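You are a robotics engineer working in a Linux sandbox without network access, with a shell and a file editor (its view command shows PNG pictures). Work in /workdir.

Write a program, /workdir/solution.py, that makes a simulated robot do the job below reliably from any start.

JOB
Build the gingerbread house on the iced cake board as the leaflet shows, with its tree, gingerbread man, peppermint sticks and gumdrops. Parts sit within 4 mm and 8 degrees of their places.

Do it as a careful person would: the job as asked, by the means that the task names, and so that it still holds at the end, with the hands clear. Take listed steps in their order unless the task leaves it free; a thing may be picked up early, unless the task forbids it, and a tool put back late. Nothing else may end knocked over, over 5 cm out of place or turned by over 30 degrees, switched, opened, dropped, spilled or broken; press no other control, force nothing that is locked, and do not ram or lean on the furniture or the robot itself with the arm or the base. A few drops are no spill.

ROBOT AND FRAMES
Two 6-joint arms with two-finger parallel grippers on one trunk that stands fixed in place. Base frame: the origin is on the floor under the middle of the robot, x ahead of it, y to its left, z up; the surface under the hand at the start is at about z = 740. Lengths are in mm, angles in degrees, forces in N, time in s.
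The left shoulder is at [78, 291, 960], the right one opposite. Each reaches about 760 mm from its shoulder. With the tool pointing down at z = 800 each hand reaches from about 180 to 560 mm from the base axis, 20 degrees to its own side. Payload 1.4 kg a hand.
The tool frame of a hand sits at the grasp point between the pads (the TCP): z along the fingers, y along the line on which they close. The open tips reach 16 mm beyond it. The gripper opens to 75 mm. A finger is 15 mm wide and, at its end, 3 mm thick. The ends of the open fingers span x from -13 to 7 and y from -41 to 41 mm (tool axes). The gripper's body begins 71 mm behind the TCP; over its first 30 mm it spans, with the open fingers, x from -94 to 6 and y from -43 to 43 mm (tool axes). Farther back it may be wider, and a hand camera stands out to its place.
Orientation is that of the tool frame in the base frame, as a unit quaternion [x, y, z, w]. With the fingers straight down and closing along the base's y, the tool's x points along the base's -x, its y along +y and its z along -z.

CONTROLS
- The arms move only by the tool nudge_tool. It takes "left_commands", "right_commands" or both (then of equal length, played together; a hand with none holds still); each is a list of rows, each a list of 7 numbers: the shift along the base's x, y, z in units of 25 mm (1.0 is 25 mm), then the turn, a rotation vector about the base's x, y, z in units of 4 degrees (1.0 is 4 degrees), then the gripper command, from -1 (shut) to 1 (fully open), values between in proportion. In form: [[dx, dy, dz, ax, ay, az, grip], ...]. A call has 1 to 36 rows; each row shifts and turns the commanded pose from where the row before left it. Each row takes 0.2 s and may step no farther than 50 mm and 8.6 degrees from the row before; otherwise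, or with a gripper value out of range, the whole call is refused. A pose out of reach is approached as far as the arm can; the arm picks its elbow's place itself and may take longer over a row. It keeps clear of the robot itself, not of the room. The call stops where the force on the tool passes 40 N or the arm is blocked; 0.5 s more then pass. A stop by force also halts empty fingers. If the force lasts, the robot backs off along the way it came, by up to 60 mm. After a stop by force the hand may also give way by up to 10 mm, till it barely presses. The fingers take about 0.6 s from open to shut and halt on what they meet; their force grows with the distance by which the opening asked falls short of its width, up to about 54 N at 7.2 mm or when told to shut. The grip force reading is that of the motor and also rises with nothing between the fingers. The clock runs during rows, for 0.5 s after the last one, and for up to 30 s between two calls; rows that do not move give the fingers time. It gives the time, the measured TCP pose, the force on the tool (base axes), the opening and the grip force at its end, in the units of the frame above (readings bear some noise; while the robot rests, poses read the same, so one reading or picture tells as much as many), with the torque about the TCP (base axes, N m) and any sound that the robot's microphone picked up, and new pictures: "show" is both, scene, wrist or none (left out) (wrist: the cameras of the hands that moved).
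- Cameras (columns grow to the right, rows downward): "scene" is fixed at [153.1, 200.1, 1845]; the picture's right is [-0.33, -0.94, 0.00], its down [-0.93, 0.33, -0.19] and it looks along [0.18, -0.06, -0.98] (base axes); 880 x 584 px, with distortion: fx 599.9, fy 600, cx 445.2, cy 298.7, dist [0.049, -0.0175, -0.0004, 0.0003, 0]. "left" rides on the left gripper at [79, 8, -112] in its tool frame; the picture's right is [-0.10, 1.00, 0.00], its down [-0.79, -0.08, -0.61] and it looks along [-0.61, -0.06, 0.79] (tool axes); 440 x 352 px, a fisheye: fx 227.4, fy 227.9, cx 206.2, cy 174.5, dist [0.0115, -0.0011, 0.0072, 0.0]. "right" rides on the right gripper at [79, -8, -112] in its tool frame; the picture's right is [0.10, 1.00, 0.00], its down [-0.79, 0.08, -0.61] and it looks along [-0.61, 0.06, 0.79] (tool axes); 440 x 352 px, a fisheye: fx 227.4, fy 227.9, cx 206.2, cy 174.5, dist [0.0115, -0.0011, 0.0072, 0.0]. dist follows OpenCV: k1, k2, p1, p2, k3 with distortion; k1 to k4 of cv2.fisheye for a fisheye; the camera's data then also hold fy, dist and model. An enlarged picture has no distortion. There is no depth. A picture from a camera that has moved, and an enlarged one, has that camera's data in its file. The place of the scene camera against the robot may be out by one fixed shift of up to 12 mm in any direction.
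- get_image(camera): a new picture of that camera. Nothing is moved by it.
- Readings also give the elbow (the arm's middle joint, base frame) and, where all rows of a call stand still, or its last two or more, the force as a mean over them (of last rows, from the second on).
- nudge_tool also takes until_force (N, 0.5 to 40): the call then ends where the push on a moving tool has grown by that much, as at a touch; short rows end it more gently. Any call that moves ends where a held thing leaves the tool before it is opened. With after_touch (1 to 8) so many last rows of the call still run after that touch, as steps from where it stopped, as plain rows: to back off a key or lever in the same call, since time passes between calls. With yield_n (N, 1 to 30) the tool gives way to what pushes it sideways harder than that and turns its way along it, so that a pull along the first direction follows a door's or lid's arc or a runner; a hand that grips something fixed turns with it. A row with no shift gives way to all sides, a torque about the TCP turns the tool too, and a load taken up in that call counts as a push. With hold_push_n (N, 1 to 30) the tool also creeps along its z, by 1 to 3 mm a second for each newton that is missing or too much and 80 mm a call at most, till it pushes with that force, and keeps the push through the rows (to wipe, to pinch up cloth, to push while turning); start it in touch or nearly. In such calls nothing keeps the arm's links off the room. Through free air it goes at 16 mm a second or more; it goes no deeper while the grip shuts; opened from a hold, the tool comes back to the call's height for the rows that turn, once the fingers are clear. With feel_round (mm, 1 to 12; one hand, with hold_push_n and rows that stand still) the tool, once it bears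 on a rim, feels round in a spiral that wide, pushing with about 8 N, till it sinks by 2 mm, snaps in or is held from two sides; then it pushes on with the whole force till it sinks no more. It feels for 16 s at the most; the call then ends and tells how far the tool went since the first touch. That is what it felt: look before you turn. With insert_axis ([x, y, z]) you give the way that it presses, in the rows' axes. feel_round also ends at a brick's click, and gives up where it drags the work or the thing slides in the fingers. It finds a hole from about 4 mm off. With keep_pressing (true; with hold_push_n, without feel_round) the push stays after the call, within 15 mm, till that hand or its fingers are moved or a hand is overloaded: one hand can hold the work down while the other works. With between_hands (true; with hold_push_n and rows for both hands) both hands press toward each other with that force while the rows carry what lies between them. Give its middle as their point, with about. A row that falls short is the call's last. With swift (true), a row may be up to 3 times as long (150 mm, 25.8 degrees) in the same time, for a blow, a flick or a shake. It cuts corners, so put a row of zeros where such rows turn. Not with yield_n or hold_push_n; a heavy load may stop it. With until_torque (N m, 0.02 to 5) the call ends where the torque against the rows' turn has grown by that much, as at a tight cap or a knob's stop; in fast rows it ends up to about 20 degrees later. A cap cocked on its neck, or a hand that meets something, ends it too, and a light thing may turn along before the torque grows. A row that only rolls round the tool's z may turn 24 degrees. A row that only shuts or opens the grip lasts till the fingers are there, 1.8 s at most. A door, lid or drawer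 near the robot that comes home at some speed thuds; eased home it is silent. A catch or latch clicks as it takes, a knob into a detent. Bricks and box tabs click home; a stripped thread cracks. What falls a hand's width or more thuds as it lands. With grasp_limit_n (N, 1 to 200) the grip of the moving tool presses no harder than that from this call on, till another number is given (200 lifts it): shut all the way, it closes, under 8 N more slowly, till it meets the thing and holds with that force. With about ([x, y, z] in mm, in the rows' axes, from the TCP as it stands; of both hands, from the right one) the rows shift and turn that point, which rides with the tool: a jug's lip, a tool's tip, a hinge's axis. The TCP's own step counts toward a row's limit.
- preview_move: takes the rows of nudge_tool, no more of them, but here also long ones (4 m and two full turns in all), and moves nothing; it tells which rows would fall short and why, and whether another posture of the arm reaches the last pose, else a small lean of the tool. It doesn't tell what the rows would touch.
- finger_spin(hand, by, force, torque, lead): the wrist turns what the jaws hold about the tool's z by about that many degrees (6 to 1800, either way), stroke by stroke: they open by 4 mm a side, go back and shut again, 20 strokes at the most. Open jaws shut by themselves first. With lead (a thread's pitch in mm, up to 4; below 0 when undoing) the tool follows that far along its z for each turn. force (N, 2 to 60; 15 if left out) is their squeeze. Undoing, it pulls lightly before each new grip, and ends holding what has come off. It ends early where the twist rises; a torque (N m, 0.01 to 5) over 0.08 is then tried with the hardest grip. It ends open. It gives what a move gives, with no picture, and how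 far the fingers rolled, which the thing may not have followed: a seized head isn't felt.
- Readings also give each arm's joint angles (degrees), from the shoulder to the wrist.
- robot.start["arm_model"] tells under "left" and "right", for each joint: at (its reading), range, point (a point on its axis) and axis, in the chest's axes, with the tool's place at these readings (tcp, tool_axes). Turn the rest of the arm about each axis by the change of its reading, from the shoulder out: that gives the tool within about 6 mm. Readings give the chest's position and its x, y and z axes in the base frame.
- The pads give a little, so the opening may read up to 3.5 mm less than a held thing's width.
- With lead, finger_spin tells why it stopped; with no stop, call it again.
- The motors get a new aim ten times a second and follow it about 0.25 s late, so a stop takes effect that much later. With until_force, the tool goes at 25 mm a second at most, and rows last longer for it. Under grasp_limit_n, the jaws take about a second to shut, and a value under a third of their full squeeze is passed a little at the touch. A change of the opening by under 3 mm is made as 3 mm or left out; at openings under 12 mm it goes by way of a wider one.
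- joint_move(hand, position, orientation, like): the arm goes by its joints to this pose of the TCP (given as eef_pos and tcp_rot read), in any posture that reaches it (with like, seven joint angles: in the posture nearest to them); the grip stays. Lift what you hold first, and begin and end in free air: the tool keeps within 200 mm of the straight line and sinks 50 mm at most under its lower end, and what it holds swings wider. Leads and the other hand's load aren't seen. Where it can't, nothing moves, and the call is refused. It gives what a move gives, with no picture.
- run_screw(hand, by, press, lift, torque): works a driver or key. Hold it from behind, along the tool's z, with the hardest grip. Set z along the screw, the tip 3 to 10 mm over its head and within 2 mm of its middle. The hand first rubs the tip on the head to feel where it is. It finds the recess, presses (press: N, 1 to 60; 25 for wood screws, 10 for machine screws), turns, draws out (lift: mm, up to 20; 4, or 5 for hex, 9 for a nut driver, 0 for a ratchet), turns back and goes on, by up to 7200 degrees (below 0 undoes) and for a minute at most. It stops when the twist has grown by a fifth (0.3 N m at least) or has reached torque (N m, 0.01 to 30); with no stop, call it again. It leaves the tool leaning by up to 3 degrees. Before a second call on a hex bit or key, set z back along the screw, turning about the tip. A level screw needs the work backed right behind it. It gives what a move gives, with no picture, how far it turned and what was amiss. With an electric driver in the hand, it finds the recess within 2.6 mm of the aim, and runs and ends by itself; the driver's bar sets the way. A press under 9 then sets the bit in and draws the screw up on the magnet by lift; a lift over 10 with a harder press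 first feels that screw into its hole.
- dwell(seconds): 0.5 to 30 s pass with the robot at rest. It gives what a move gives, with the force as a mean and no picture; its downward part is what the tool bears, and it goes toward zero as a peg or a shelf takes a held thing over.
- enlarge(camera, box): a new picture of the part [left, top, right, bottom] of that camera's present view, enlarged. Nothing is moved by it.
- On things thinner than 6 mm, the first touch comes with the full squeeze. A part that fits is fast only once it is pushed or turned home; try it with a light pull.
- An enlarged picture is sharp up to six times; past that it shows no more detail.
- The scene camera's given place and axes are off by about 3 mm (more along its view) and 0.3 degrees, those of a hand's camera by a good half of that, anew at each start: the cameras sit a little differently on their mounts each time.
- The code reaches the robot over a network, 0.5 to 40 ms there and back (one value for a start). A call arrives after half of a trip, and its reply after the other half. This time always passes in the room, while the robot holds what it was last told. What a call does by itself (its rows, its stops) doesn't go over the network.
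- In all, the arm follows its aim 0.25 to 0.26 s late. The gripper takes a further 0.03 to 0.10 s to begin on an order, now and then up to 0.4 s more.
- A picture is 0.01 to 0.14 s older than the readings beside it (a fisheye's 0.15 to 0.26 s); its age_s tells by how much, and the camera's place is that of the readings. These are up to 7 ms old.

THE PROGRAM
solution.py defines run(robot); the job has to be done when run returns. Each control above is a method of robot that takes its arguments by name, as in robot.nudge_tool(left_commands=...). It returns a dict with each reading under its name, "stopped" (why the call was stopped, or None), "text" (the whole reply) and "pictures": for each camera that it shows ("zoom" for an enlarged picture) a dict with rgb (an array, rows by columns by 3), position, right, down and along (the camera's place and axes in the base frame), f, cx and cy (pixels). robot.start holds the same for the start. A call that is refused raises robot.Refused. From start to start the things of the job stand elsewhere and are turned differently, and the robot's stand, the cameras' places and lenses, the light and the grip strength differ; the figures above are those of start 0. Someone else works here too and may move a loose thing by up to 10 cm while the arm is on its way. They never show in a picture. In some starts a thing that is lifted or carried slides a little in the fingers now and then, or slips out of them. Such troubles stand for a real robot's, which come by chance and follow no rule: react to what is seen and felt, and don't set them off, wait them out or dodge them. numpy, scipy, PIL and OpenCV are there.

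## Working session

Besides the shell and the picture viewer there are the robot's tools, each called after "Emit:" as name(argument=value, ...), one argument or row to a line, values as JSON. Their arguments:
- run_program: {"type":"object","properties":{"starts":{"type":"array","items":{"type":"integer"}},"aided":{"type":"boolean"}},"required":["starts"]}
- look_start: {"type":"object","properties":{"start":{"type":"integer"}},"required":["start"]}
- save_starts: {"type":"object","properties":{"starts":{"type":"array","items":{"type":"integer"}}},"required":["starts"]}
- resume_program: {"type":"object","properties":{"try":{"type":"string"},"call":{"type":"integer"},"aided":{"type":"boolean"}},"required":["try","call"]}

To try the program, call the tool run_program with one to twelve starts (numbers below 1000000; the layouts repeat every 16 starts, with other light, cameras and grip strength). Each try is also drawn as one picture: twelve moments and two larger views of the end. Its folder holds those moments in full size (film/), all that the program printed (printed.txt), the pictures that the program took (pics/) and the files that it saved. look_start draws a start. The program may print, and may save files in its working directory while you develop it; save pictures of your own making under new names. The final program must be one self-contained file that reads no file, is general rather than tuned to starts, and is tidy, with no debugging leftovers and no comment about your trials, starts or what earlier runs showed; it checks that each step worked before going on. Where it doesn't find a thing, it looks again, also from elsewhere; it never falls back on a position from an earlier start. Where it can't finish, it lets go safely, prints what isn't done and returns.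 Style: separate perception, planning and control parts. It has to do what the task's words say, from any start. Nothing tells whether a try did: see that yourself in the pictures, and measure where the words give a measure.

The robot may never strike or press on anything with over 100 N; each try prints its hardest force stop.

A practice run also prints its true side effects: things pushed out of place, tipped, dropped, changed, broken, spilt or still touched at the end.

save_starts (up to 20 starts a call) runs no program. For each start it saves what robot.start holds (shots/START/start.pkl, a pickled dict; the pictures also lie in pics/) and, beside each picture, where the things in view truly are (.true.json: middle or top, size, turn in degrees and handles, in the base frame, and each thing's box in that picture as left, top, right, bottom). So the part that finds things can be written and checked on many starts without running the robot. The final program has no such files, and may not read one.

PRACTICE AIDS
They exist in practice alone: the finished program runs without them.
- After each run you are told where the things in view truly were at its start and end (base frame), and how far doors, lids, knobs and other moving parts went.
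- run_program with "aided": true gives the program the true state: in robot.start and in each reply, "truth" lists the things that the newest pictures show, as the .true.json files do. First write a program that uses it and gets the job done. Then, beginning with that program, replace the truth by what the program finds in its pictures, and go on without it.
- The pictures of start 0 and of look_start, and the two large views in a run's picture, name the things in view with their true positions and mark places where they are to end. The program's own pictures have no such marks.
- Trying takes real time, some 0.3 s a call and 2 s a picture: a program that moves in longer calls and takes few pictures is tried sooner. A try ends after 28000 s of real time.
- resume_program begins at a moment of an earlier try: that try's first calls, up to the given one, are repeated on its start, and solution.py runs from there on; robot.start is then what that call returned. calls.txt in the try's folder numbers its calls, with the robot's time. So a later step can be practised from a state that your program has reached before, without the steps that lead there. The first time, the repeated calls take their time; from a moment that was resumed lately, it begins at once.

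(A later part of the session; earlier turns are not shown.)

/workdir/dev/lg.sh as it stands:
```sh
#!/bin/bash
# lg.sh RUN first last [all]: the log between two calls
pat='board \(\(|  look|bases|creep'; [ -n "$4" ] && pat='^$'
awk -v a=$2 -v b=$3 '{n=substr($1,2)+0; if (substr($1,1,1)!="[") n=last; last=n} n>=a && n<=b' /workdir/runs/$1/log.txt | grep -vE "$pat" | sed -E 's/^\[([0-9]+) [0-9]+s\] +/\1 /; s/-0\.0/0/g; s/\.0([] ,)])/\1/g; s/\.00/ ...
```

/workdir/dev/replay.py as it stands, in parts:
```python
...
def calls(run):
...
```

```bash
cd /workdir/dev; ./py - <<'E'
from replay import *
import glob,re
for run in sorted(glob.glob('/workdir/runs/048*')):
    d,C=calls(run.split('/')[-1]); out=[]
    log=open(run+'/log.txt').read()
    T={int(a):float(b) for a,b in re.findall(r'\[(\d+) (\d+)s\]',log)}
    prev=None
    for n,name,args,r in C:
        if name=='nudge_tool' and args.get('grasp_limit_n') in(14,10):
            h='left' if 'left_commands' in args else 'right'
            out.append(f"{'S' if args['grasp_limit_n']==10 else ''}{prev[h+'_finger_gap']}>{r[h+'_finger_gap']}/{r[h+'_finger_force']:.0f}")
        if name=='nudge_tool': prev=r
    print(run[-2:],' '.join(out))
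E
```

```text
64 24.5>5.2/14 26.2>3.8/17 26.8>4.8/18 25.8>3.5/16 25.5>3.8/16 25.8>3.5/17
65 26.0>3.6/14 25.6>3.6/14 26.6>4.2/14 26.4>4.2/13 24.6>5.4/15 26.4>4.2/12 26.4>4.4/13 S28.6>7.6/24 S30.4>7.0/24
68 25.2>3.6/13 25.8>3.9/16 26.7>4.8/16 25.8>3.6/15 25.8>4.5/14 25.5>3.9/16 26.1>4.2/16 S29.1>8.7/13 S30.6>8.1/25
69 25.9>4.1/14 25.9>4.8/13 26.6>4.8/14 25.5>4.1/13 26.3>4.1/12 25.9>3.7/12 25.5>4.1/10 S28.5>5.5/42 S30.3>8.5/13
70 25.2>4.0/16 26.0>3.8/18 25.8>3.8/17 26.8>4.8/17 25.8>3.5/16 25.5>4.0/17 25.2>4.0/14 24.8>5.5/13 S28.5>8.5/18 S29.5>9.0/9
72 25.9>3.5/17 25.5>3.8/18 26.9>4.2/15 26.2>3.8/16 24.8>4.2/17 26.2>4.5/17 26.6>4.5/16 S29.0>5.9/37 S30.4>7.7/24
75 24.6>5.2/15 26.2>4.1/13 24.8>5.5/13 26.5>4.8/12 25.8>4.3/12 26.5>4.8/13 25.8>3.9/12 S28.6>7.6/24 S29.5>9.0/10
76 25.5>3.6/16 25.5>4.9/15 27.8>5.5/11 26.5>4.7/16 S29.4>9.1/6 S30.4>8.8/8 S29.9>6.5/37 S29.4>6.5/34 S29.6>6.8/33 S29.9>7.3/9 S30.4>6.8/22
78 26.3>4.2/16 26.0>3.9/16 25.7>3.6/16 25.7>4.4/14 24.7>5.5/16 27.6>5.5/16 26.5>4.4/16 S28.6>6.0/37 S29.6>9.1/9
79 25.9>4.1/17 26.2>4.1/16 25.9>4.3/17 26.3>4.1/15 26.2>4.7/16 25.7>4.4/13 S29.0>8.3/22 S30.4>8.9/11
```

```bash
cd /workdir/dev; W=230 ./lg.sh 048_start76 640 790 | grep -v scattered | head -70
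```

```text
643 moved 17.70 True [21.7 14] off [0.9 0.7] place [0.5 2.6 17.8 -4.6 -0.2 -1.1] TRUE ([-3.4 4 15.4],-2,37) astray ([0.6 0.4],[1 1])
649 moved 8 False [14.8 9.6] off [0.4 2.6] place [0.5 -0.5 12.2 -3.1 -0.5 -0.3] TRUE ([-2.9 -0.9 8.1],-1,38) astray ([0.6 0.4],[1 1.2])
649 JAM 1 1 [14.8 9.6]
652 risen [11.7 11.7] off [1.1 0.4] place [1.2 -0.1 11.7 0 0.6 -0.4] TRUE ([-5.3 0.1 11.3],-1,38) astray ([0.6 0.4],[1 1.3])
655 hover 24.20 [28.7 21.3] off [1.4 1.2] place [-0.7 -1 25 -4.4 -0.6 -0.4] TRUE ([-4.7 0 21.9],0,38) astray ([0.6 0.4],[0.9 1.5])
660 moved 17.70 True [22.8 14.9] off [1.1 0.7] place [-0.4 -0.4 18.8 -4.7 -0.3 -0.4] TRUE ([-3.4 1 15.3],0,38) astray ([0.6 0.4],[0.8 1.6])
666 moved 8 False [16.1 10] off [1 0.2] place [-0.4 0.2 13 -3.7 0.1 0.3] TRUE ([-3.7 0.1 7.5],1,39) astray ([0.6 0.4],[0.8 1.6])
666 JAM 1 1 [16.1 10]
669 risen [13.8 12] off [1.1 0.4] place [-0.5 1.9 12.9 -1.1 0.7 0.2] TRUE ([-6.7 1.1 11.5],1,39) astray ([0.6 0.4],[0.7 1.7])
672 hover 24.20 [28.5 21.2] off [1 0.4] place [-0.3 4.5 24.8 -4.4 -0.4 0.4] TRUE ([-4.7 4 21.9],1,38) astray ([0.6 0.4],[0.8 1.7])
677 moved 17.70 True [21 13.7] off [0.1 0] place [0.2 3.4 17.3 -4.3 0.1 0] TRUE ([-4.2 3 14.7],0,39) astray ([0.6 0.4],[0.7 1.8])
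683 moved 8 False [12.9 9.9] off [0.3 0.1] place [0.2 1.9 11.4 -1.8 0.2 -0.2] TRUE ([-3.7 -0.9 7.5],1,39) astray ([0.6 0.4],[0.7 1.7])
683 JAM 1 1 [12.9 9.9]
686 risen [13.9 12.5] off [1.9 0.8] place [-1.3 1.7 13.2 -0.8 0.3 -0.4] TRUE ([-6.2 -0.9 10.7],0,39) astray ([0.6 0.4],[0.6 1.6])
689 hover 24.20 [26.3 18.9] off [0.9 0.1] place [0.9 1.8 22.6 -4.4 -0.1 -0.4] TRUE ([-3.5 0 20.3],0,39) astray ([0.6 0.4],[0.6 1.6])
694 moved 17.70 True [22 14.6] off [1.6 1] place [-1.2 0.6 18.3 -4.4 0.3 -0.1] TRUE ([-4.8 -1 15.5],1,39) astray ([0.7 0.3],[0.6 1.7])
696 INTERRUPTED left None (left hand out of reach, approached as far as the arm can: row 1 (row 1: the arm would meet the robot's body; short by 2 mm and 0 degrees))
698 TROUBLE FellShort the left arm does not reach
702 pinch [76.7 78.9 81.2 78 70.6] 96.76
705 hover 60 [78.8 76.4 80 77.6] off [7.1 2.4] place [6.3 -1.9 78.3 -1 -0.9 0.7] TRUE None astray ()
706 RESYNC left [-0.2 -4.5 -1.2 7.4 0.4 0.1]
708 hover 60 [66.4 72.6 64.3 70.5] off [1 3.1] place [0.3 -2.5 68.5 2.7 1.5 0.7] TRUE None astray ()
709 RESYNC left [0.3 -4.3 -0.7 12.9 0.6 1.5]
711 hover 60 [51.5 68 45.5 61.9] off [5.9 4.3] place [-5.6 3.3 56.8 7.1 4.4 0.4] TRUE None astray ()
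712 RESYNC left [0.4 -4.9 0.2 14.2 2.8 0.1]
714 hover 60 [42.3 63.7 37.8 59.1] off [2.5 13.6] place [0.1 10.9 50.8 9.2 3.5 2.3] TRUE None astray ()
715 INTERRUPTED left stopped in row 4 (left hand): the force on the tool passed its limit at 51 N (the readings are from after the stop); the commanded pose is now the measured one ()
722 pinch [85.5 89.1 89.5 85 77.5] 96.67
723 INTERRUPTED left stopped in row 4 (left hand): the force on the tool passed its limit at 54 N (the readings are from after the stop); the commanded pose is now the measured one ()
724 INTERRUPTED left None (left hand out of reach, approached as far as the arm can: row 1 (row 1: joint 4 at its end (1 is at the shoulder); short by 3 mm and 1 degrees))
725 INTERRUPTED left None (left hand out of reach, approached as far as the arm can: row 1 (row 1: joint 4 at its end (1 is at the shoulder); short by 9 mm and 2 degrees))
727 INTERRUPTED left None (left hand out of reach, approached as far as the arm can: row 1 (row 1: joint 4 at its end (1 is at the shoulder); short by 9 mm and 2 degrees))
728 INTERRUPTED left None (left hand out of reach, approached as far as the arm can: row 1 (row 1: joint 4 at its end (1 is at the shoulder); short by 6 mm and 2 degrees))
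729 INTERRUPTED left None (left hand out of reach, approached as far as the arm can: row 1 (row 1: joint 4 at its end (1 is at the shoulder); short by 6 mm and 2 degrees))
730 INTERRUPTED left None (left hand out of reach, approached as far as the arm can: row 1 (row 1: joint 4 at its end (1 is at the shoulder); short by 3 mm and 1 degrees))
733 seek roof ((0.91,309,-204,-180,2),(0.31,311,-202,17,2),(0.21,307,-208,63,2)) 3
734 INTERRUPTED left None (left hand out of reach, approached as far as the arm can: row 1 (row 1: joint 4 at its end (1 is at the shoulder); short by 6 mm and 2 degrees))
738 seek roof ((0.87,309,-204,1,2)) 1
738 inspected roof 0.87 [309 -203.8 752.5] [0 0 1]
738 PLAN roof left 1.20 0 20 [0 -0.4 -0.9 0 3 22.3] 
740 INTERRUPTED left None (left hand out of reach, approached as far as the arm can: row 1 (row 1: joint 4 at its end (1 is at the shoulder); short by 7 mm and 2 degrees))
740 TROUBLE Trouble there is no way for the left arm
741 INTERRUPTED left None (left hand out of reach, approached as far as the arm can: row 1 (row 1: joint 4 at its end (1 is at the shoulder); short by 3 mm and 1 degrees))
742 PLAN roof left 1.30 0 20 [0 -0.5 -0.9 0 3.5 22.1] 
743 INTERRUPTED left None (left hand out of reach, approached as far as the arm can: row 1 (row 1: joint 4 at its end (1 is at the shoulder); short by 7 mm and 2 degrees))
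744 INTERRUPTED left None (left hand out of reach, approached as far as the arm can: row 1 (row 1: joint 4 at its end (1 is at the shoulder); short by 8 mm and 2 degrees))
744 TROUBLE Trouble there is no way for the left arm
745 INTERRUPTED left None (left hand out of reach, approached as far as the arm can: row 1 (row 1: joint 4 at its end (1 is at the shoulder); short by 3 mm and 1 degrees))
746 PLAN roof left 1.30 0 20 [0.1 -0.4 -0.9 -0.8 2.9 22.3] 
747 INTERRUPTED left None (left hand out of reach, approached as far as the arm can: row 1 (row 1: joint 4 at its end (1 is at the shoulder); short by 8 mm and 2 degrees))
748 INTERRUPTED left None (left hand out of reach, approached as far as the arm can: row 1 (row 1: joint 4 at its end (1 is at the shoulder); short by 8 mm and 2 degrees))
748 TROUBLE Trouble there is no way for the left arm
749 INTERRUPTED left None (left hand out of reach, approached as far as the arm can: row 1 (row 1: joint 4 at its end (1 is at the shoulder); short by 3 mm and 1 degrees))
750 PLAN roof left 1.40 0 20 [0.1 -0.5 -0.9 -0.9 3.4 22.1] 
751 INTERRUPTED left None (left hand out of reach, approached as far as the arm can: row 1 (row 1: joint 4 at its end (1 is at the shoulder); short by 8 mm and 2 degrees))
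752 INTERRUPTED left None (left hand out of reach, approached as far as the arm can: row 1 (row 1: joint 4 at its end (1 is at the shoulder); short by 7 mm and 2 degrees))
752 TROUBLE Trouble there is no way for the left arm
753 INTERRUPTED left None (left hand out of reach, approached as far as the arm can: row 1 (row 1: joint 4 at its end (1 is at the shoulder); short by 3 mm and 1 degrees))
754 PLAN roof left 1.50 0 20 [0 -0.6 -0.8 0 4 21.7] 
755 INTERRUPTED left None (left hand out of reach, approached as far as the arm can: row 1 (row 1: joint 4 at its end (1 is at the shoulder); short by 8 mm and 2 degrees))
756 INTERRUPTED left None (left hand out of reach, approached as far as the arm can: row 1 (row 1: joint 4 at its end (1 is at the shoulder); short by 7 mm and 2 degrees))
756 TROUBLE Trouble there is no way for the left arm
757 INTERRUPTED left None (left hand out of reach, approached as far as the arm can: row 1 (row 1: joint 4 at its end (1 is at the shoulder); short by 3 mm and 1 degrees))
758 PLAN roof left 1.50 0 20 [-0.1 -0.5 -0.9 0.9 3.4 22.1] 
759 INTERRUPTED left None (left hand out of reach, approached as far as the arm can: row 1 (row 1: joint 4 at its end (1 is at the shoulder); short by 8 mm and 2 degrees))
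760 INTERRUPTED left None (left hand out of reach, approached as far as the arm can: row 1 (row 1: joint 4 at its end (1 is at the shoulder); short by 8 mm and 2 degrees))
760 TROUBLE Trouble there is no way for the left arm
761 INTERRUPTED left None (left hand out of reach, approached as far as the arm can: row 1 (row 1: joint 4 at its end (1 is at the shoulder); short by 3 mm and 1 degrees))
762 GIVEN UP the roof does not stay in its place
763 STATE 763 cpu 308
```

View /workdir/runs/048_start76/film.png

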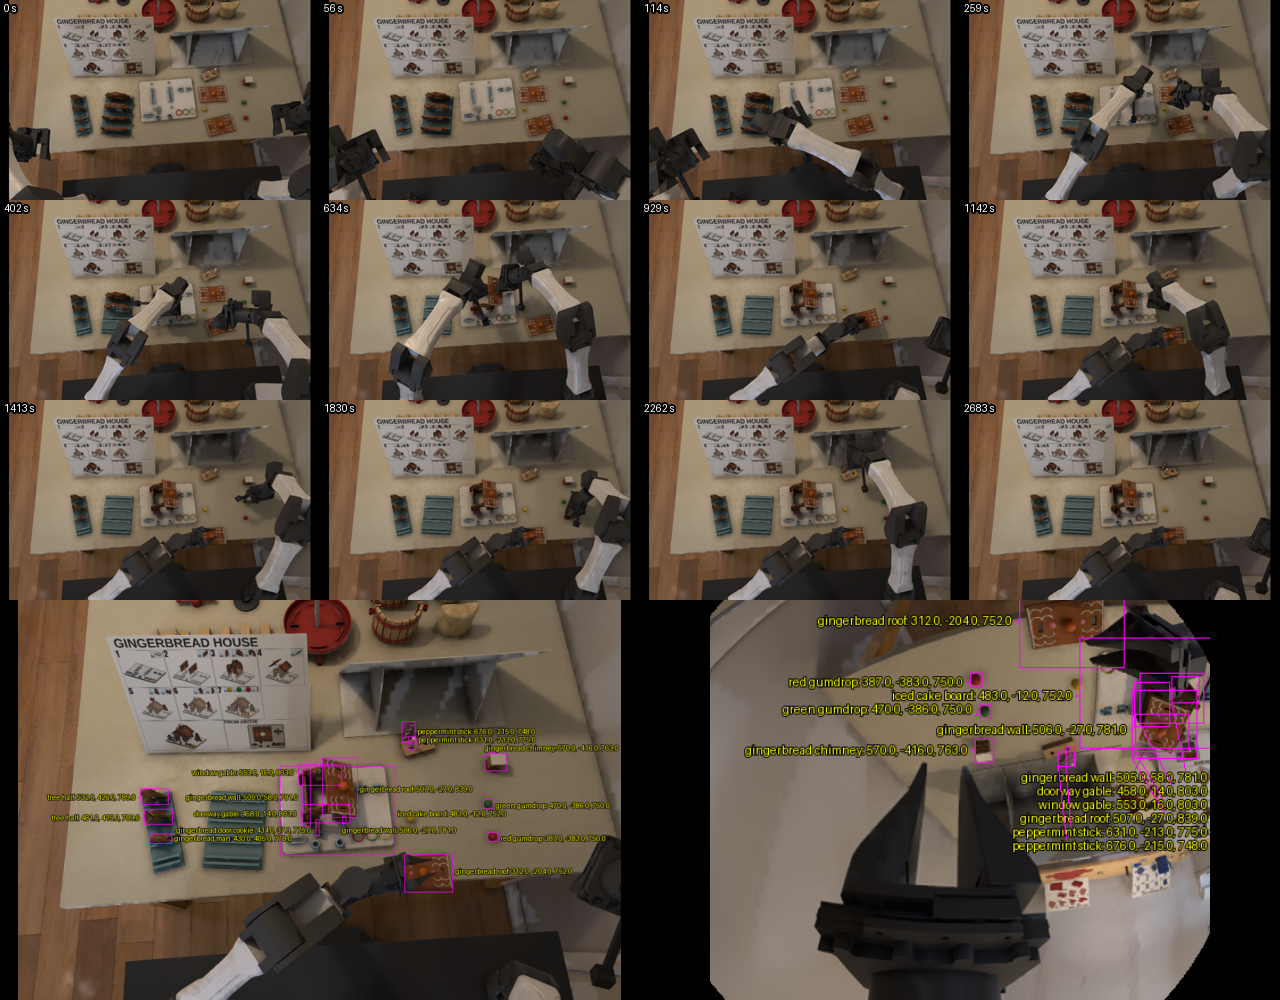

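```bash
cd /workdir/dev; W=250 ./lg.sh 048_start76 470 643 all | grep -vE "scattered|creep" | grep -E "PLAN|pinch|board|hover|moved|JAM|SET|in hand|pressed" | cut -c1-215 | tail -42; ./py - <<'E'
from replay import *
d,C=calls('048_start76')
for n,name,args,r in C:
    if name=='nudge_tool' and (n in (694,695,696) or 697<=n<=730 or n in(740,741)) and 'left_commands' in args: print(n,np.round(r['left_eef_pos']),r['left_joint angles'],r['left_wrist_force'])
E
```

```text
560 moved 17.70 True [23.2 15.5] off [1.1 0.8] place [1.5 2 19.4 -4.5 -0.2 0.3] TRUE ([0.4 1.9 17],-1,38) astray ([1 0],[1.5 0.7])
566 board (((80,0.79),(147,0.96)),((368,0.86),(87,0.99))) part [0.1 0.2 -0.1 0.5 -0.6 -0.9] hands ((1.24,0.23),(0.35,0.10))
566 moved 8 True [11.2 3.2] off [1.4 0.7] place [0.3 -0.5 7.2 -4.8 -0.5 -1.1] TRUE ([-1.1 0.1 5.8],-2,38) astray ([1 0],[1.8 0.7])
570 board (((90,0.90),(145,0.95)),((362,0.85),(87,0.97))) part [-0.1 0.3 0.1 -0.1 0 -0.1] hands ((1.33,0.11),(2.26,0.42))
570 moved 0 False [10.4 1.2] off [2.3 2.9] place [-0.8 -2.8 5.8 -5.5 -0.1 -1] TRUE ([-2.1 -2.9 3.7],-2,38) astray ([1 0],[1.5 0.6])
570 JAM 0 1 [10.4 1.2]
576 board (((75,0.94),(153,0.96)),((348,0.85),(93,0.93))) part [0.2 0.8 -0.2 -1.7 -0.6 -2.2] hands ((3.34,0.20),(1.33,0.23))
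579 board (((90,0.98),(161,0.96)),((367,0.89),(101,1))) part [0.1 0.1 0.1 0 -0.1 -0.1] hands ((1.74,0.34),(0.30,0.12))
579 hover 24.20 [27 19.9] off [3.8 3] place [3.9 5.3 23.4 -4.2 0 -0.3] TRUE ([2.5 4.9 22.5],-1,38) astray ([1 0],[0.6 1])
582 board (((76,0.94),(156,0.94)),((357,0.87),(101,0.99))) part [0 0.1 0 0 -0.1 0] hands ((0.38,0.16),(0.63,0.14))
582 hover 24.20 [28.1 19.7] off [0.2 0.3] place [0.5 2.1 23.9 -5 0.2 0.1] TRUE ([-1.7 1.9 23],0,38) astray ([1 0],[0.4 1.1])
586 board (((88,0.96),(154,0.95)),((342,0.84),(98,0.98))) part [0 0.1 0 0.1 0 0] hands ((1.17,0.19),(0.67,0.08))
586 moved 17.70 True [22.7 14.4] off [0.5 0.7] place [0.6 1.3 18.5 -5 0.2 0.2] TRUE ([-0.4 1 16.4],0,38) astray ([1 0],[0.2 1.2])
592 board (((98,0.95),(135,0.94)),((349,0.85),(74,0.88))) part [-0.1 0.8 -0.3 6.5 0.2 0.1] hands ((1.62,0.20),(0.37,0.10))
592 moved 8 True [7.6 9.8] off [0 0.3] place [0.3 0.6 8.7 1.3 0.2 0] TRUE ([-1.1 0.1 5.8],0,38) astray ([1 0],[0.2 1.2])
592 JAM 1 1 [7.6 9.8]
596 board (((104,0.93),(81,0.91)),((342,0.84),(80,0.95))) part [0.1 1.5 -0.3 6.7 0.1 1.3] hands ((5.40,0.30),(1.58,0.20))
599 board (((77,0.86),(26,0.28)),((374,0.91),(39,0.48))) part [-0.2 -0.5 0.2 2.7 -0.4 -0.3] hands ((2.87,0.29),(1,0.05))
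599 hover 24.20 [23 21] off [4 2.7] place [4.2 5 22 -1.2 -1.2 -0.1] TRUE ([2.2 2.9 19.6],-13,41) astray ([0.9 0.1],[0.4 1.2])
602 board (((61,0.78),(38,0.40)),((359,0.88),(40,0.49))) part [-0.1 -0.2 -0.7 0.7 0.4 -0.3] hands ((0.22,0.34),(0.38,0.07))
602 hover 24.20 [27.6 20.1] off [0.6 1.1] place [0.1 1.2 23.9 -4.5 0.3 -0.4] TRUE ([-1.7 0.9 23],-14,44) astray ([0.8 0.1],[0.7 1.1])
606 board (((65,0.76),(42,0.46)),((360,0.88),(38,0.52))) part [0 0 -0.5 1.7 0.4 -0.5] hands ((2.75,0.42),(0.28,0.06))
606 moved 17.70 True [21.6 17.3] off [2.5 0.4] place [-1.4 2.1 19.4 -2.5 0.7 -0.9] TRUE ([-1.2 1 15.8],-13,43) astray ([0.7 0.1],[0.8 1.1])
609 board (((68,0.72),(43,0.54)),((361,0.88),(34,0.47))) part [0.1 -0.6 0.2 1.7 0.7 -0.1] hands ((4.74,0.14),(0.30,0.13))
612 board (((61,0.52),(56,0.57)),((366,0.87),(30,0.45))) part [0.1 0.1 0 0 0.2 -0.6] hands ((4.39,0.60),(0.79,0.17))
612 hover 24.20 [25.2 17.8] off [5.3 4.1] place [5.1 5.5 21.5 -4.4 0.2 -0.7] TRUE ([-0.3 1.9 22.8],-12,41) astray ([0.7 0.2],[1 0.8])
615 board (((61,0.55),(61,0.60)),((348,0.85),(34,0.49))) part [-0.2 0.1 -0.3 0.3 0.1 -0.2] hands ((4.85,0.09),(0.68,0.10))
615 hover 24.20 [31 23.4] off [1.9 2.9] place [-1.4 -0.8 27.2 -4.5 0.1 -0.2] TRUE ([-3.6 -1.1 25.3],-11,41) astray ([0.6 0.3],[1 0.9])
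618 board (((73,0.57),(53,0.56)),((353,0.86),(36,0.54))) part [-0.1 0.1 -0.2 0.2 0 -0.3] hands ((0.95,0.25),(0.28,0.05))
618 hover 24.20 [28.3 20.3] off [1.4 0.2] place [-0.7 1.5 24.3 -4.8 -0.4 -0.3] TRUE ([-2.5 1.9 22.4],-10,41) astray ([0.6 0.3],[1.1 0.9])
623 board (((101,0.66),(52,0.64)),((362,0.87),(24,0.45))) part [-0.1 0.2 0.3 3.1 1.1 -0.4] hands ((1.22,0.28),(0.59,0.10))
623 moved 17.70 True [20.1 17] off [1 0.4] place [-0.1 1.6 18.6 -1.8 0.8 -0.6] TRUE ([-1.2 1 15.8],-10,40) astray ([0.4 0.3],[1.1 0.9])
629 board (((99,0.76),(45,0.69)),((355,0.87),(7,0.22))) part [0 -0.4 -1 3.9 0.8 -0.4] hands ((0.74,0.42),(1.20,0.15))
629 moved 8 False [10.4 9.6] off [1.7 3.2] place [-1 -2.4 10 -0.5 1.7 -0.4] TRUE ([-2.9 -1.9 8.1],-9,40) astray ([0.5 0.3],[0.8 0.9])
629 JAM 1 1 [10.4 9.6]
632 board (((88,0.68),(51,0.80)),((353,0.87),(25,0.81))) part [0.1 0.3 0.4 1 0.8 -2.3] hands ((5.06,0.54),(0.60,0.13))
635 board (((79,0.70),(73,0.91)),((324,0.85),(27,0.87))) part [0.2 0.5 0.2 0 0 -1.8] hands ((4.93,0.37),(0.23,0.06))
635 hover 24.20 [28.7 21.4] off [2.7 2.6] place [1.5 7.3 25.1 -4.3 -0.3 -1.9] TRUE ([-1 6.9 22.2],-4,37) astray ([0.6 0.3],[0.8 0.9])
638 board (((95,0.82),(74,0.94)),((316,0.86),(15,0.54))) part [0 0.6 0 0 0 -0.4] hands ((1.56,0.25),(0.57,0.09))
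638 hover 24.20 [29.5 21] off [1.1 1.6] place [-0.1 3.3 25.3 -5 0.2 -0.8] TRUE ([-3.9 3.9 22.6],-2,38) astray ([0.7 0.3],[0.8 1])
643 board (((91,0.81),(65,0.96)),((308,0.88),(5,0.20))) part [-0.1 0.1 -0.1 0.1 0 -0.2] hands ((0.84,0.21),(0.14,0.03))
643 moved 17.70 True [21.7 14] off [0.9 0.7] place [0.5 2.6 17.8 -4.6 -0.2 -1.1] TRUE ([-3.4 4 15.4],-2,37) astray ([0.6 0.4],[1 1])
695 [486.  62. 870.] [42.4, 39.9, 0.0, 133.2, -74.8, 142.6, 50.9] [-0.8, 1.0, 1.4]
696 [485.  62. 870.] [42.5, 40.0, 0.0, 133.1, -74.8, 142.7, 51.0] [-1.3, 0.7, 0.6]
697 [487.  63. 878.] [42.5, 39.7, 0.0, 133.2, -76.5, 143.7, 50.9] [1.7, -0.6, -2.3]
698 [482.  79. 889.] [40.9, 34.2, 0.0, 136.7, -72.6, 141.8, 50.9] [0.4, -1.5, -2.5]
700 [ 360. -272.  907.] [58.8, 58.0, 0.0, 96.1, -74.8, 78.1, 6.1] [-1.0, 3.2, 0.4]
703 [ 351. -250.  856.] [59.4, 57.1, 0.0, 102.4, -70.8, 80.6, 2.4] [2.9, -0.6, 2.9]
706 [ 347. -254.  846.] [60.0, 56.3, 0.0, 101.4, -64.7, 80.7, 3.1] [3.3, -1.9, 2.6]
709 [ 342. -251.  835.] [60.0, 55.0, 0.0, 101.4, -58.5, 80.3, 4.1] [2.0, -3.0, 3.1]
712 [ 347. -244.  829.] [60.0, 54.5, 0.0, 102.3, -57.3, 82.5, 2.5] [-1.1, 9.1, 14.4]
715 [ 346. -243.  838.] [59.2, 54.6, 0.0, 103.5, -61.8, 79.6, 3.6] [-0.7, 3.0, 5.5]
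716 [ 346. -244.  837.] [59.3, 54.3, 0.0, 103.1, -60.0, 80.2, 3.6] [0.4, 0.6, -0.4]
717 [ 345. -243.  836.] [59.4, 53.8, 0.0, 103.2, -58.6, 80.2, 3.6] [0.5, -0.6, -1.6]
718 [ 344. -241.  832.] [59.4, 53.8, 0.0, 103.8, -58.6, 80.4, 3.6] [-0.8, 3.1, 7.6]
719 [ 300. -198.  862.] [58.3, 53.0, 0.0, 120.9, -89.8, 69.7, -0.1] [-3.1, 12.8, 20.4]
723 [ 297. -194.  864.] [58.2, 51.8, 0.0, 122.5, -90.0, 69.0, -1.5] [0.2, -0.8, -1.6]
724 [ 297. -194.  863.] [58.2, 51.8, 0.0, 122.5, -89.7, 69.0, -1.5] [-0.1, 0.0, 1.4]
725 [ 297. -194.  863.] [58.2, 51.8, 0.0, 122.5, -89.7, 69.0, -1.5] [0.6, -1.3, -0.1]
727 [ 297. -194.  863.] [58.2, 51.8, 0.0, 122.5, -89.7, 69.0, -1.4] [1.8, -0.9, -0.1]
728 [ 297. -194.  863.] [58.2, 51.8, 0.0, 122.5, -89.7, 69.0, -1.4] [0.5, 0.0, -0.3]
729 [ 297. -194.  863.] [58.2, 51.8, 0.0, 122.5, -89.7, 69.0, -1.4] [0.2, -0.7, -0.4]
730 [ 297. -194.  863.] [58.2, 51.8, 0.0, 122.5, -89.6, 69.0, -1.4] [1.3, 0.1, -0.8]
740 [ 297. -193.  863.] [58.2, 51.7, 0.0, 122.5, -89.5, 69.0, -1.3] [-0.1, 0.3, -0.9]
741 [ 297. -193.  863.] [58.2, 51.7, 0.0, 122.5, -89.5, 69.0, -1.3] [0.1, 0.1, 0.1]
```

```bash
cd /workdir/dev; for r in ../runs/048*; do awk -v r=$(basename $r) '/PLAN/{p=$4" "$5; if ($4=="roof") printf "%s | ", substr($0,index($0,"roof")+5,48)} /JAM/{printf "JAM:%s ", p} END{print r}' $r/log.txt | cut -c1-330; done; grep -n "def best_fit" -A32 src/d_vision.py; sed -n 1,86p src/f_kinematics.py | grep -v '^$' | head -80
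```

```text
right 0.30 0 20.00 [-0.0 -0.0 -1.0 0.0 0.0 23.0] | right 2.70 0 20.00 [0.2 0.7 -0.7 -1.3 -4.8 20.9] | 048_start64
right 0.30 0 20.00 [0.0 0.0 -1.0 -0.0 -0.0 23.0] | left 2.90 0 20.00 [0.4 -0.6 -0.7 -2.5 4.3 20.9]  | JAM:roof left JAM:roof left JAM:roof left 048_start65
right 2.00 0 20.00 [0.1 0.5 -0.9 -0.9 -3.4 22.1] | right 1.90 0 20.00 [-0.1 -0.2 -1.0 0.9 1.6 22.8] | JAM:roof right 048_start68
right 0.30 0 20.00 [0.0 0.0 -1.0 -0.0 -0.0 23.0] | left 2.10 0 20.00 [-0.0 -0.6 -0.8 0.0 4.0 21.7]  | 048_start69
JAM:window gable JAM:window gable right 0.80 0 20.00 [0.0 0.3 -0.9 -0.0 -2.4 22.6] | left 0.80 0 20.00 [-0.0 -0.3 -1.0 0.0 1.8 22.8]  | JAM:roof left JAM:roof left JAM:roof left JAM:roof left JAM:roof left JAM:roof left JAM:roof left JAM:roof left JAM:roof left JAM:roof left left 0.80 0 20.00 [-0.0 -0.3 -0.9 0.0 2.4 22.6]  | 048
right 0.60 0 20.00 [0.0 0.2 -1.0 -0.0 -1.2 22.9] | JAM:roof right JAM:roof right JAM:roof right left 1.80 0 20.00 [0.1 -0.6 -0.8 -1.0 3.9 21.7]  | JAM:roof left 048_start72
right 1.90 0 20.00 [0.1 -0.6 -0.8 -1.0 3.9 21.7] | right 0.40 0 20.00 [0.0 0.0 -1.0 -0.0 -0.0 23.0] | 048_start75
JAM:window gable right 0.50 0 20.00 [0.0 0.1 -1.0 -0.0 -0.6 23.0] | left 2.10 0 20.00 [-0.0 -0.6 -0.8 0.0 4.5 21.4]  | JAM:roof left JAM:roof left JAM:roof left JAM:roof left JAM:roof left JAM:roof left left 1.20 0 20.00 [-0.0 -0.4 -0.9 0.0 3.0 22.3]  | left 1.30 0 20.00 [-0.0 -0.5 -0.9 0.0 3.5 22.1]  | left 1.30 0 20.00 [0.1 -0
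JAM:window gable JAM:window gable JAM:window gable JAM:window gable right 0.50 0 20.00 [0.0 0.1 -1.0 -0.0 -0.6 23.0] | left 2.10 0 20.00 [0.2 -0.6 -0.8 -1.2 4.3 21.4]  | JAM:lower tree JAM:lower tree 048_start78
JAM:window gable right 0.30 0 20.00 [0.0 0.0 -1.0 -0.0 -0.0 23.0] | right 5.10 0 20.00 [0.5 -0.5 -0.6 -3.8 3.8 20.5] | JAM:roof right JAM:roof right JAM:roof right JAM:upper tree JAM:upper tree JAM:upper tree JAM:upper tree 048_start79
264:def best_fit(views, watched, others, free, enough=0.0):
265-    """The fit that the views support best, of several; more are tried while too little of the first watched body shows."""
266-    start, results = [b.local for b in free], []
267-    for reaches, scatter in [(NARROW, None), (WIDE, None), *[(WIDE, np.random.default_rng(0))] * SCATTERED_FITS]:
268-        for body, local in zip(free, start):
269-            body.local = local
270-        fit = Fit(views, watched, others, free, reaches, scatter)
271-        good, share = fit.support(watched)
272-        results.append((good * share, fit.support(watched[:1])[1], fit, [b.local for b in free]))
273-        _, share, fit, poses = max(results, key=lambda result: result[0])
274-        if len(results) > 1 and share >= enough:
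275-            break
276-    if len(results) > 2: log("    scattered", len(results), results[1][1], share)  # DEV
277-    for body, local in zip(free, poses):
278-        body.local = local
279-    return fit
from e_search import *
# ======================================================================================
# Kinematics
# ======================================================================================
def rotations(axis, angles):
    c, s = np.cos(angles), np.sin(angles)
    i, j = (axis + 1) % 3, (axis + 2) % 3
    R = np.zeros(np.shape(angles) + (3, 3))
    R[..., axis, axis], R[..., i, i], R[..., j, j], R[..., j, i], R[..., i, j] = 1, c, c, s, -s
    return R
class Linkage:
    """One arm: a turning base, three pitch joints, a side joint and a roll. Angles in radians."""
    JOINTS = [0, 1, 3, 4, 5, 6]
    def __init__(self, start, hand):
        model = start["arm_model"][hand]
        self.side = 1.0 if hand == "left" else -1.0
        self.limits = np.radians(np.array(model["range"])[self.JOINTS])
        at = np.radians(np.array(model["at"])[self.JOINTS])
        points, axes = (np.array(model[k])[self.JOINTS] for k in ("point", "axis"))
        wrist = points[4] + axes[4] * ((points[5] - points[4]) @ axes[4])
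        self.base = np.r_[points[0, :2], points[1, 2]] + np.round(start["chest position"])
        self.neck = np.linalg.norm((points[1] - points[0])[:2])
        self.lengths = np.linalg.norm(np.diff([*points[1:4], wrist], axis=0), axis=1)
        self.crook = at[1] + at[2] - np.arccos((points[3, 2] - points[2, 2]) / self.lengths[1])
        self.wrist_to_tcp = np.array(model["tool_axes"]) @ (np.array(model["tcp"]) - wrist)
    def frames(self, q):
        """The shoulder, elbow, pitch and wrist points, and the pose of the tool, for one or many postures."""
        q = np.asarray(q, float)
        swing = rotations(2, -self.side * q[..., 0])
        pitches = q[..., 1], q[..., 1] + q[..., 2] - self.crook, q[..., 1:4].sum(axis=-1)
        points = [self.base + swing[..., 0] * self.neck]
        for length, pitch in zip(self.lengths, pitches):
            points.append(points[-1] + length * (swing @ rotations(1, pitch))[..., 2])
        R = swing @ rotations(1, pitches[2]) @ rotations(0, self.side * (np.pi / 2 - q[..., 4])) \
            @ rotations(2, -self.side * q[..., 5])
        T = np.zeros(q.shape[:-1] + (4, 4))
        T[..., :3, :3], T[..., :3, 3], T[..., 3, 3] = R, points[-1] + R @ self.wrist_to_tcp, 1
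        return np.stack(points, axis=-2), T
    def tool(self, q):
        return self.frames(q)[1]
    def posture(self, T):
        """Joint angles for one or many tool poses, elbow up; nan where out of reach."""
        R = T[..., :3, :3]
        wrist = T[..., :3, 3] - R @ self.wrist_to_tcp - self.base
        heading = np.arctan2(wrist[..., 1], wrist[..., 0])
        local = rotations(2, -heading) @ R
        pitch = np.arctan2(local[..., 0, 2], local[..., 2, 2]) % (2 * np.pi)
        lean = -np.arcsin(np.clip(local[..., 1, 2], -1, 1))
        roll = np.arctan2(local[..., 1, 0], local[..., 1, 1])
        upper, fore, last = self.lengths
        out = np.hypot(wrist[..., 0], wrist[..., 1]) - self.neck - last * np.sin(pitch)
        up = wrist[..., 2] - last * np.cos(pitch)
        cosine = (out ** 2 + up ** 2 - upper ** 2 - fore ** 2) / (2 * upper * fore)
        bend = np.arccos(np.where(np.abs(cosine) <= 1, cosine, np.nan))
        shoulder = np.arctan2(out, up) - np.arctan2(fore * np.sin(bend), upper + fore * np.cos(bend))
        elbow = bend + self.crook
        return np.stack([-self.side * heading, shoulder, elbow, pitch - shoulder - elbow,
                         np.pi / 2 - self.side * lean, -self.side * roll], axis=-1)
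    def slopes(self, q):
        """The tool's pose, and its motion (in its own axes) with each joint."""
        T = self.tool(q + np.vstack([np.zeros(6), 1e-5 * np.eye(6)]))
        D = inverse(T[0]) @ T[1:]
        return T[0], np.c_[D[:, :3, 3], D[:, 2, 1], D[:, 0, 2], D[:, 1, 0]].T / 1e-5
    def nearest(self, T, q):
        """The posture near q that brings the tool to T, or as close to it as the arm reaches."""
        exact = self.posture(T)
        if np.all(np.isfinite(exact)) and exact[2] - self.crook > 0.15:
            return exact
        scale = np.array([1, 1, 1, 200, 200, 200])
        for _ in range(6):
            now, J = self.slopes(q)
            J, miss = J * scale[:, None], pose_twist(inverse(now) @ T) * scale
            q = q + np.linalg.solve(J.T @ J + 400 * np.eye(6), J.T @ miss)
        return q
```

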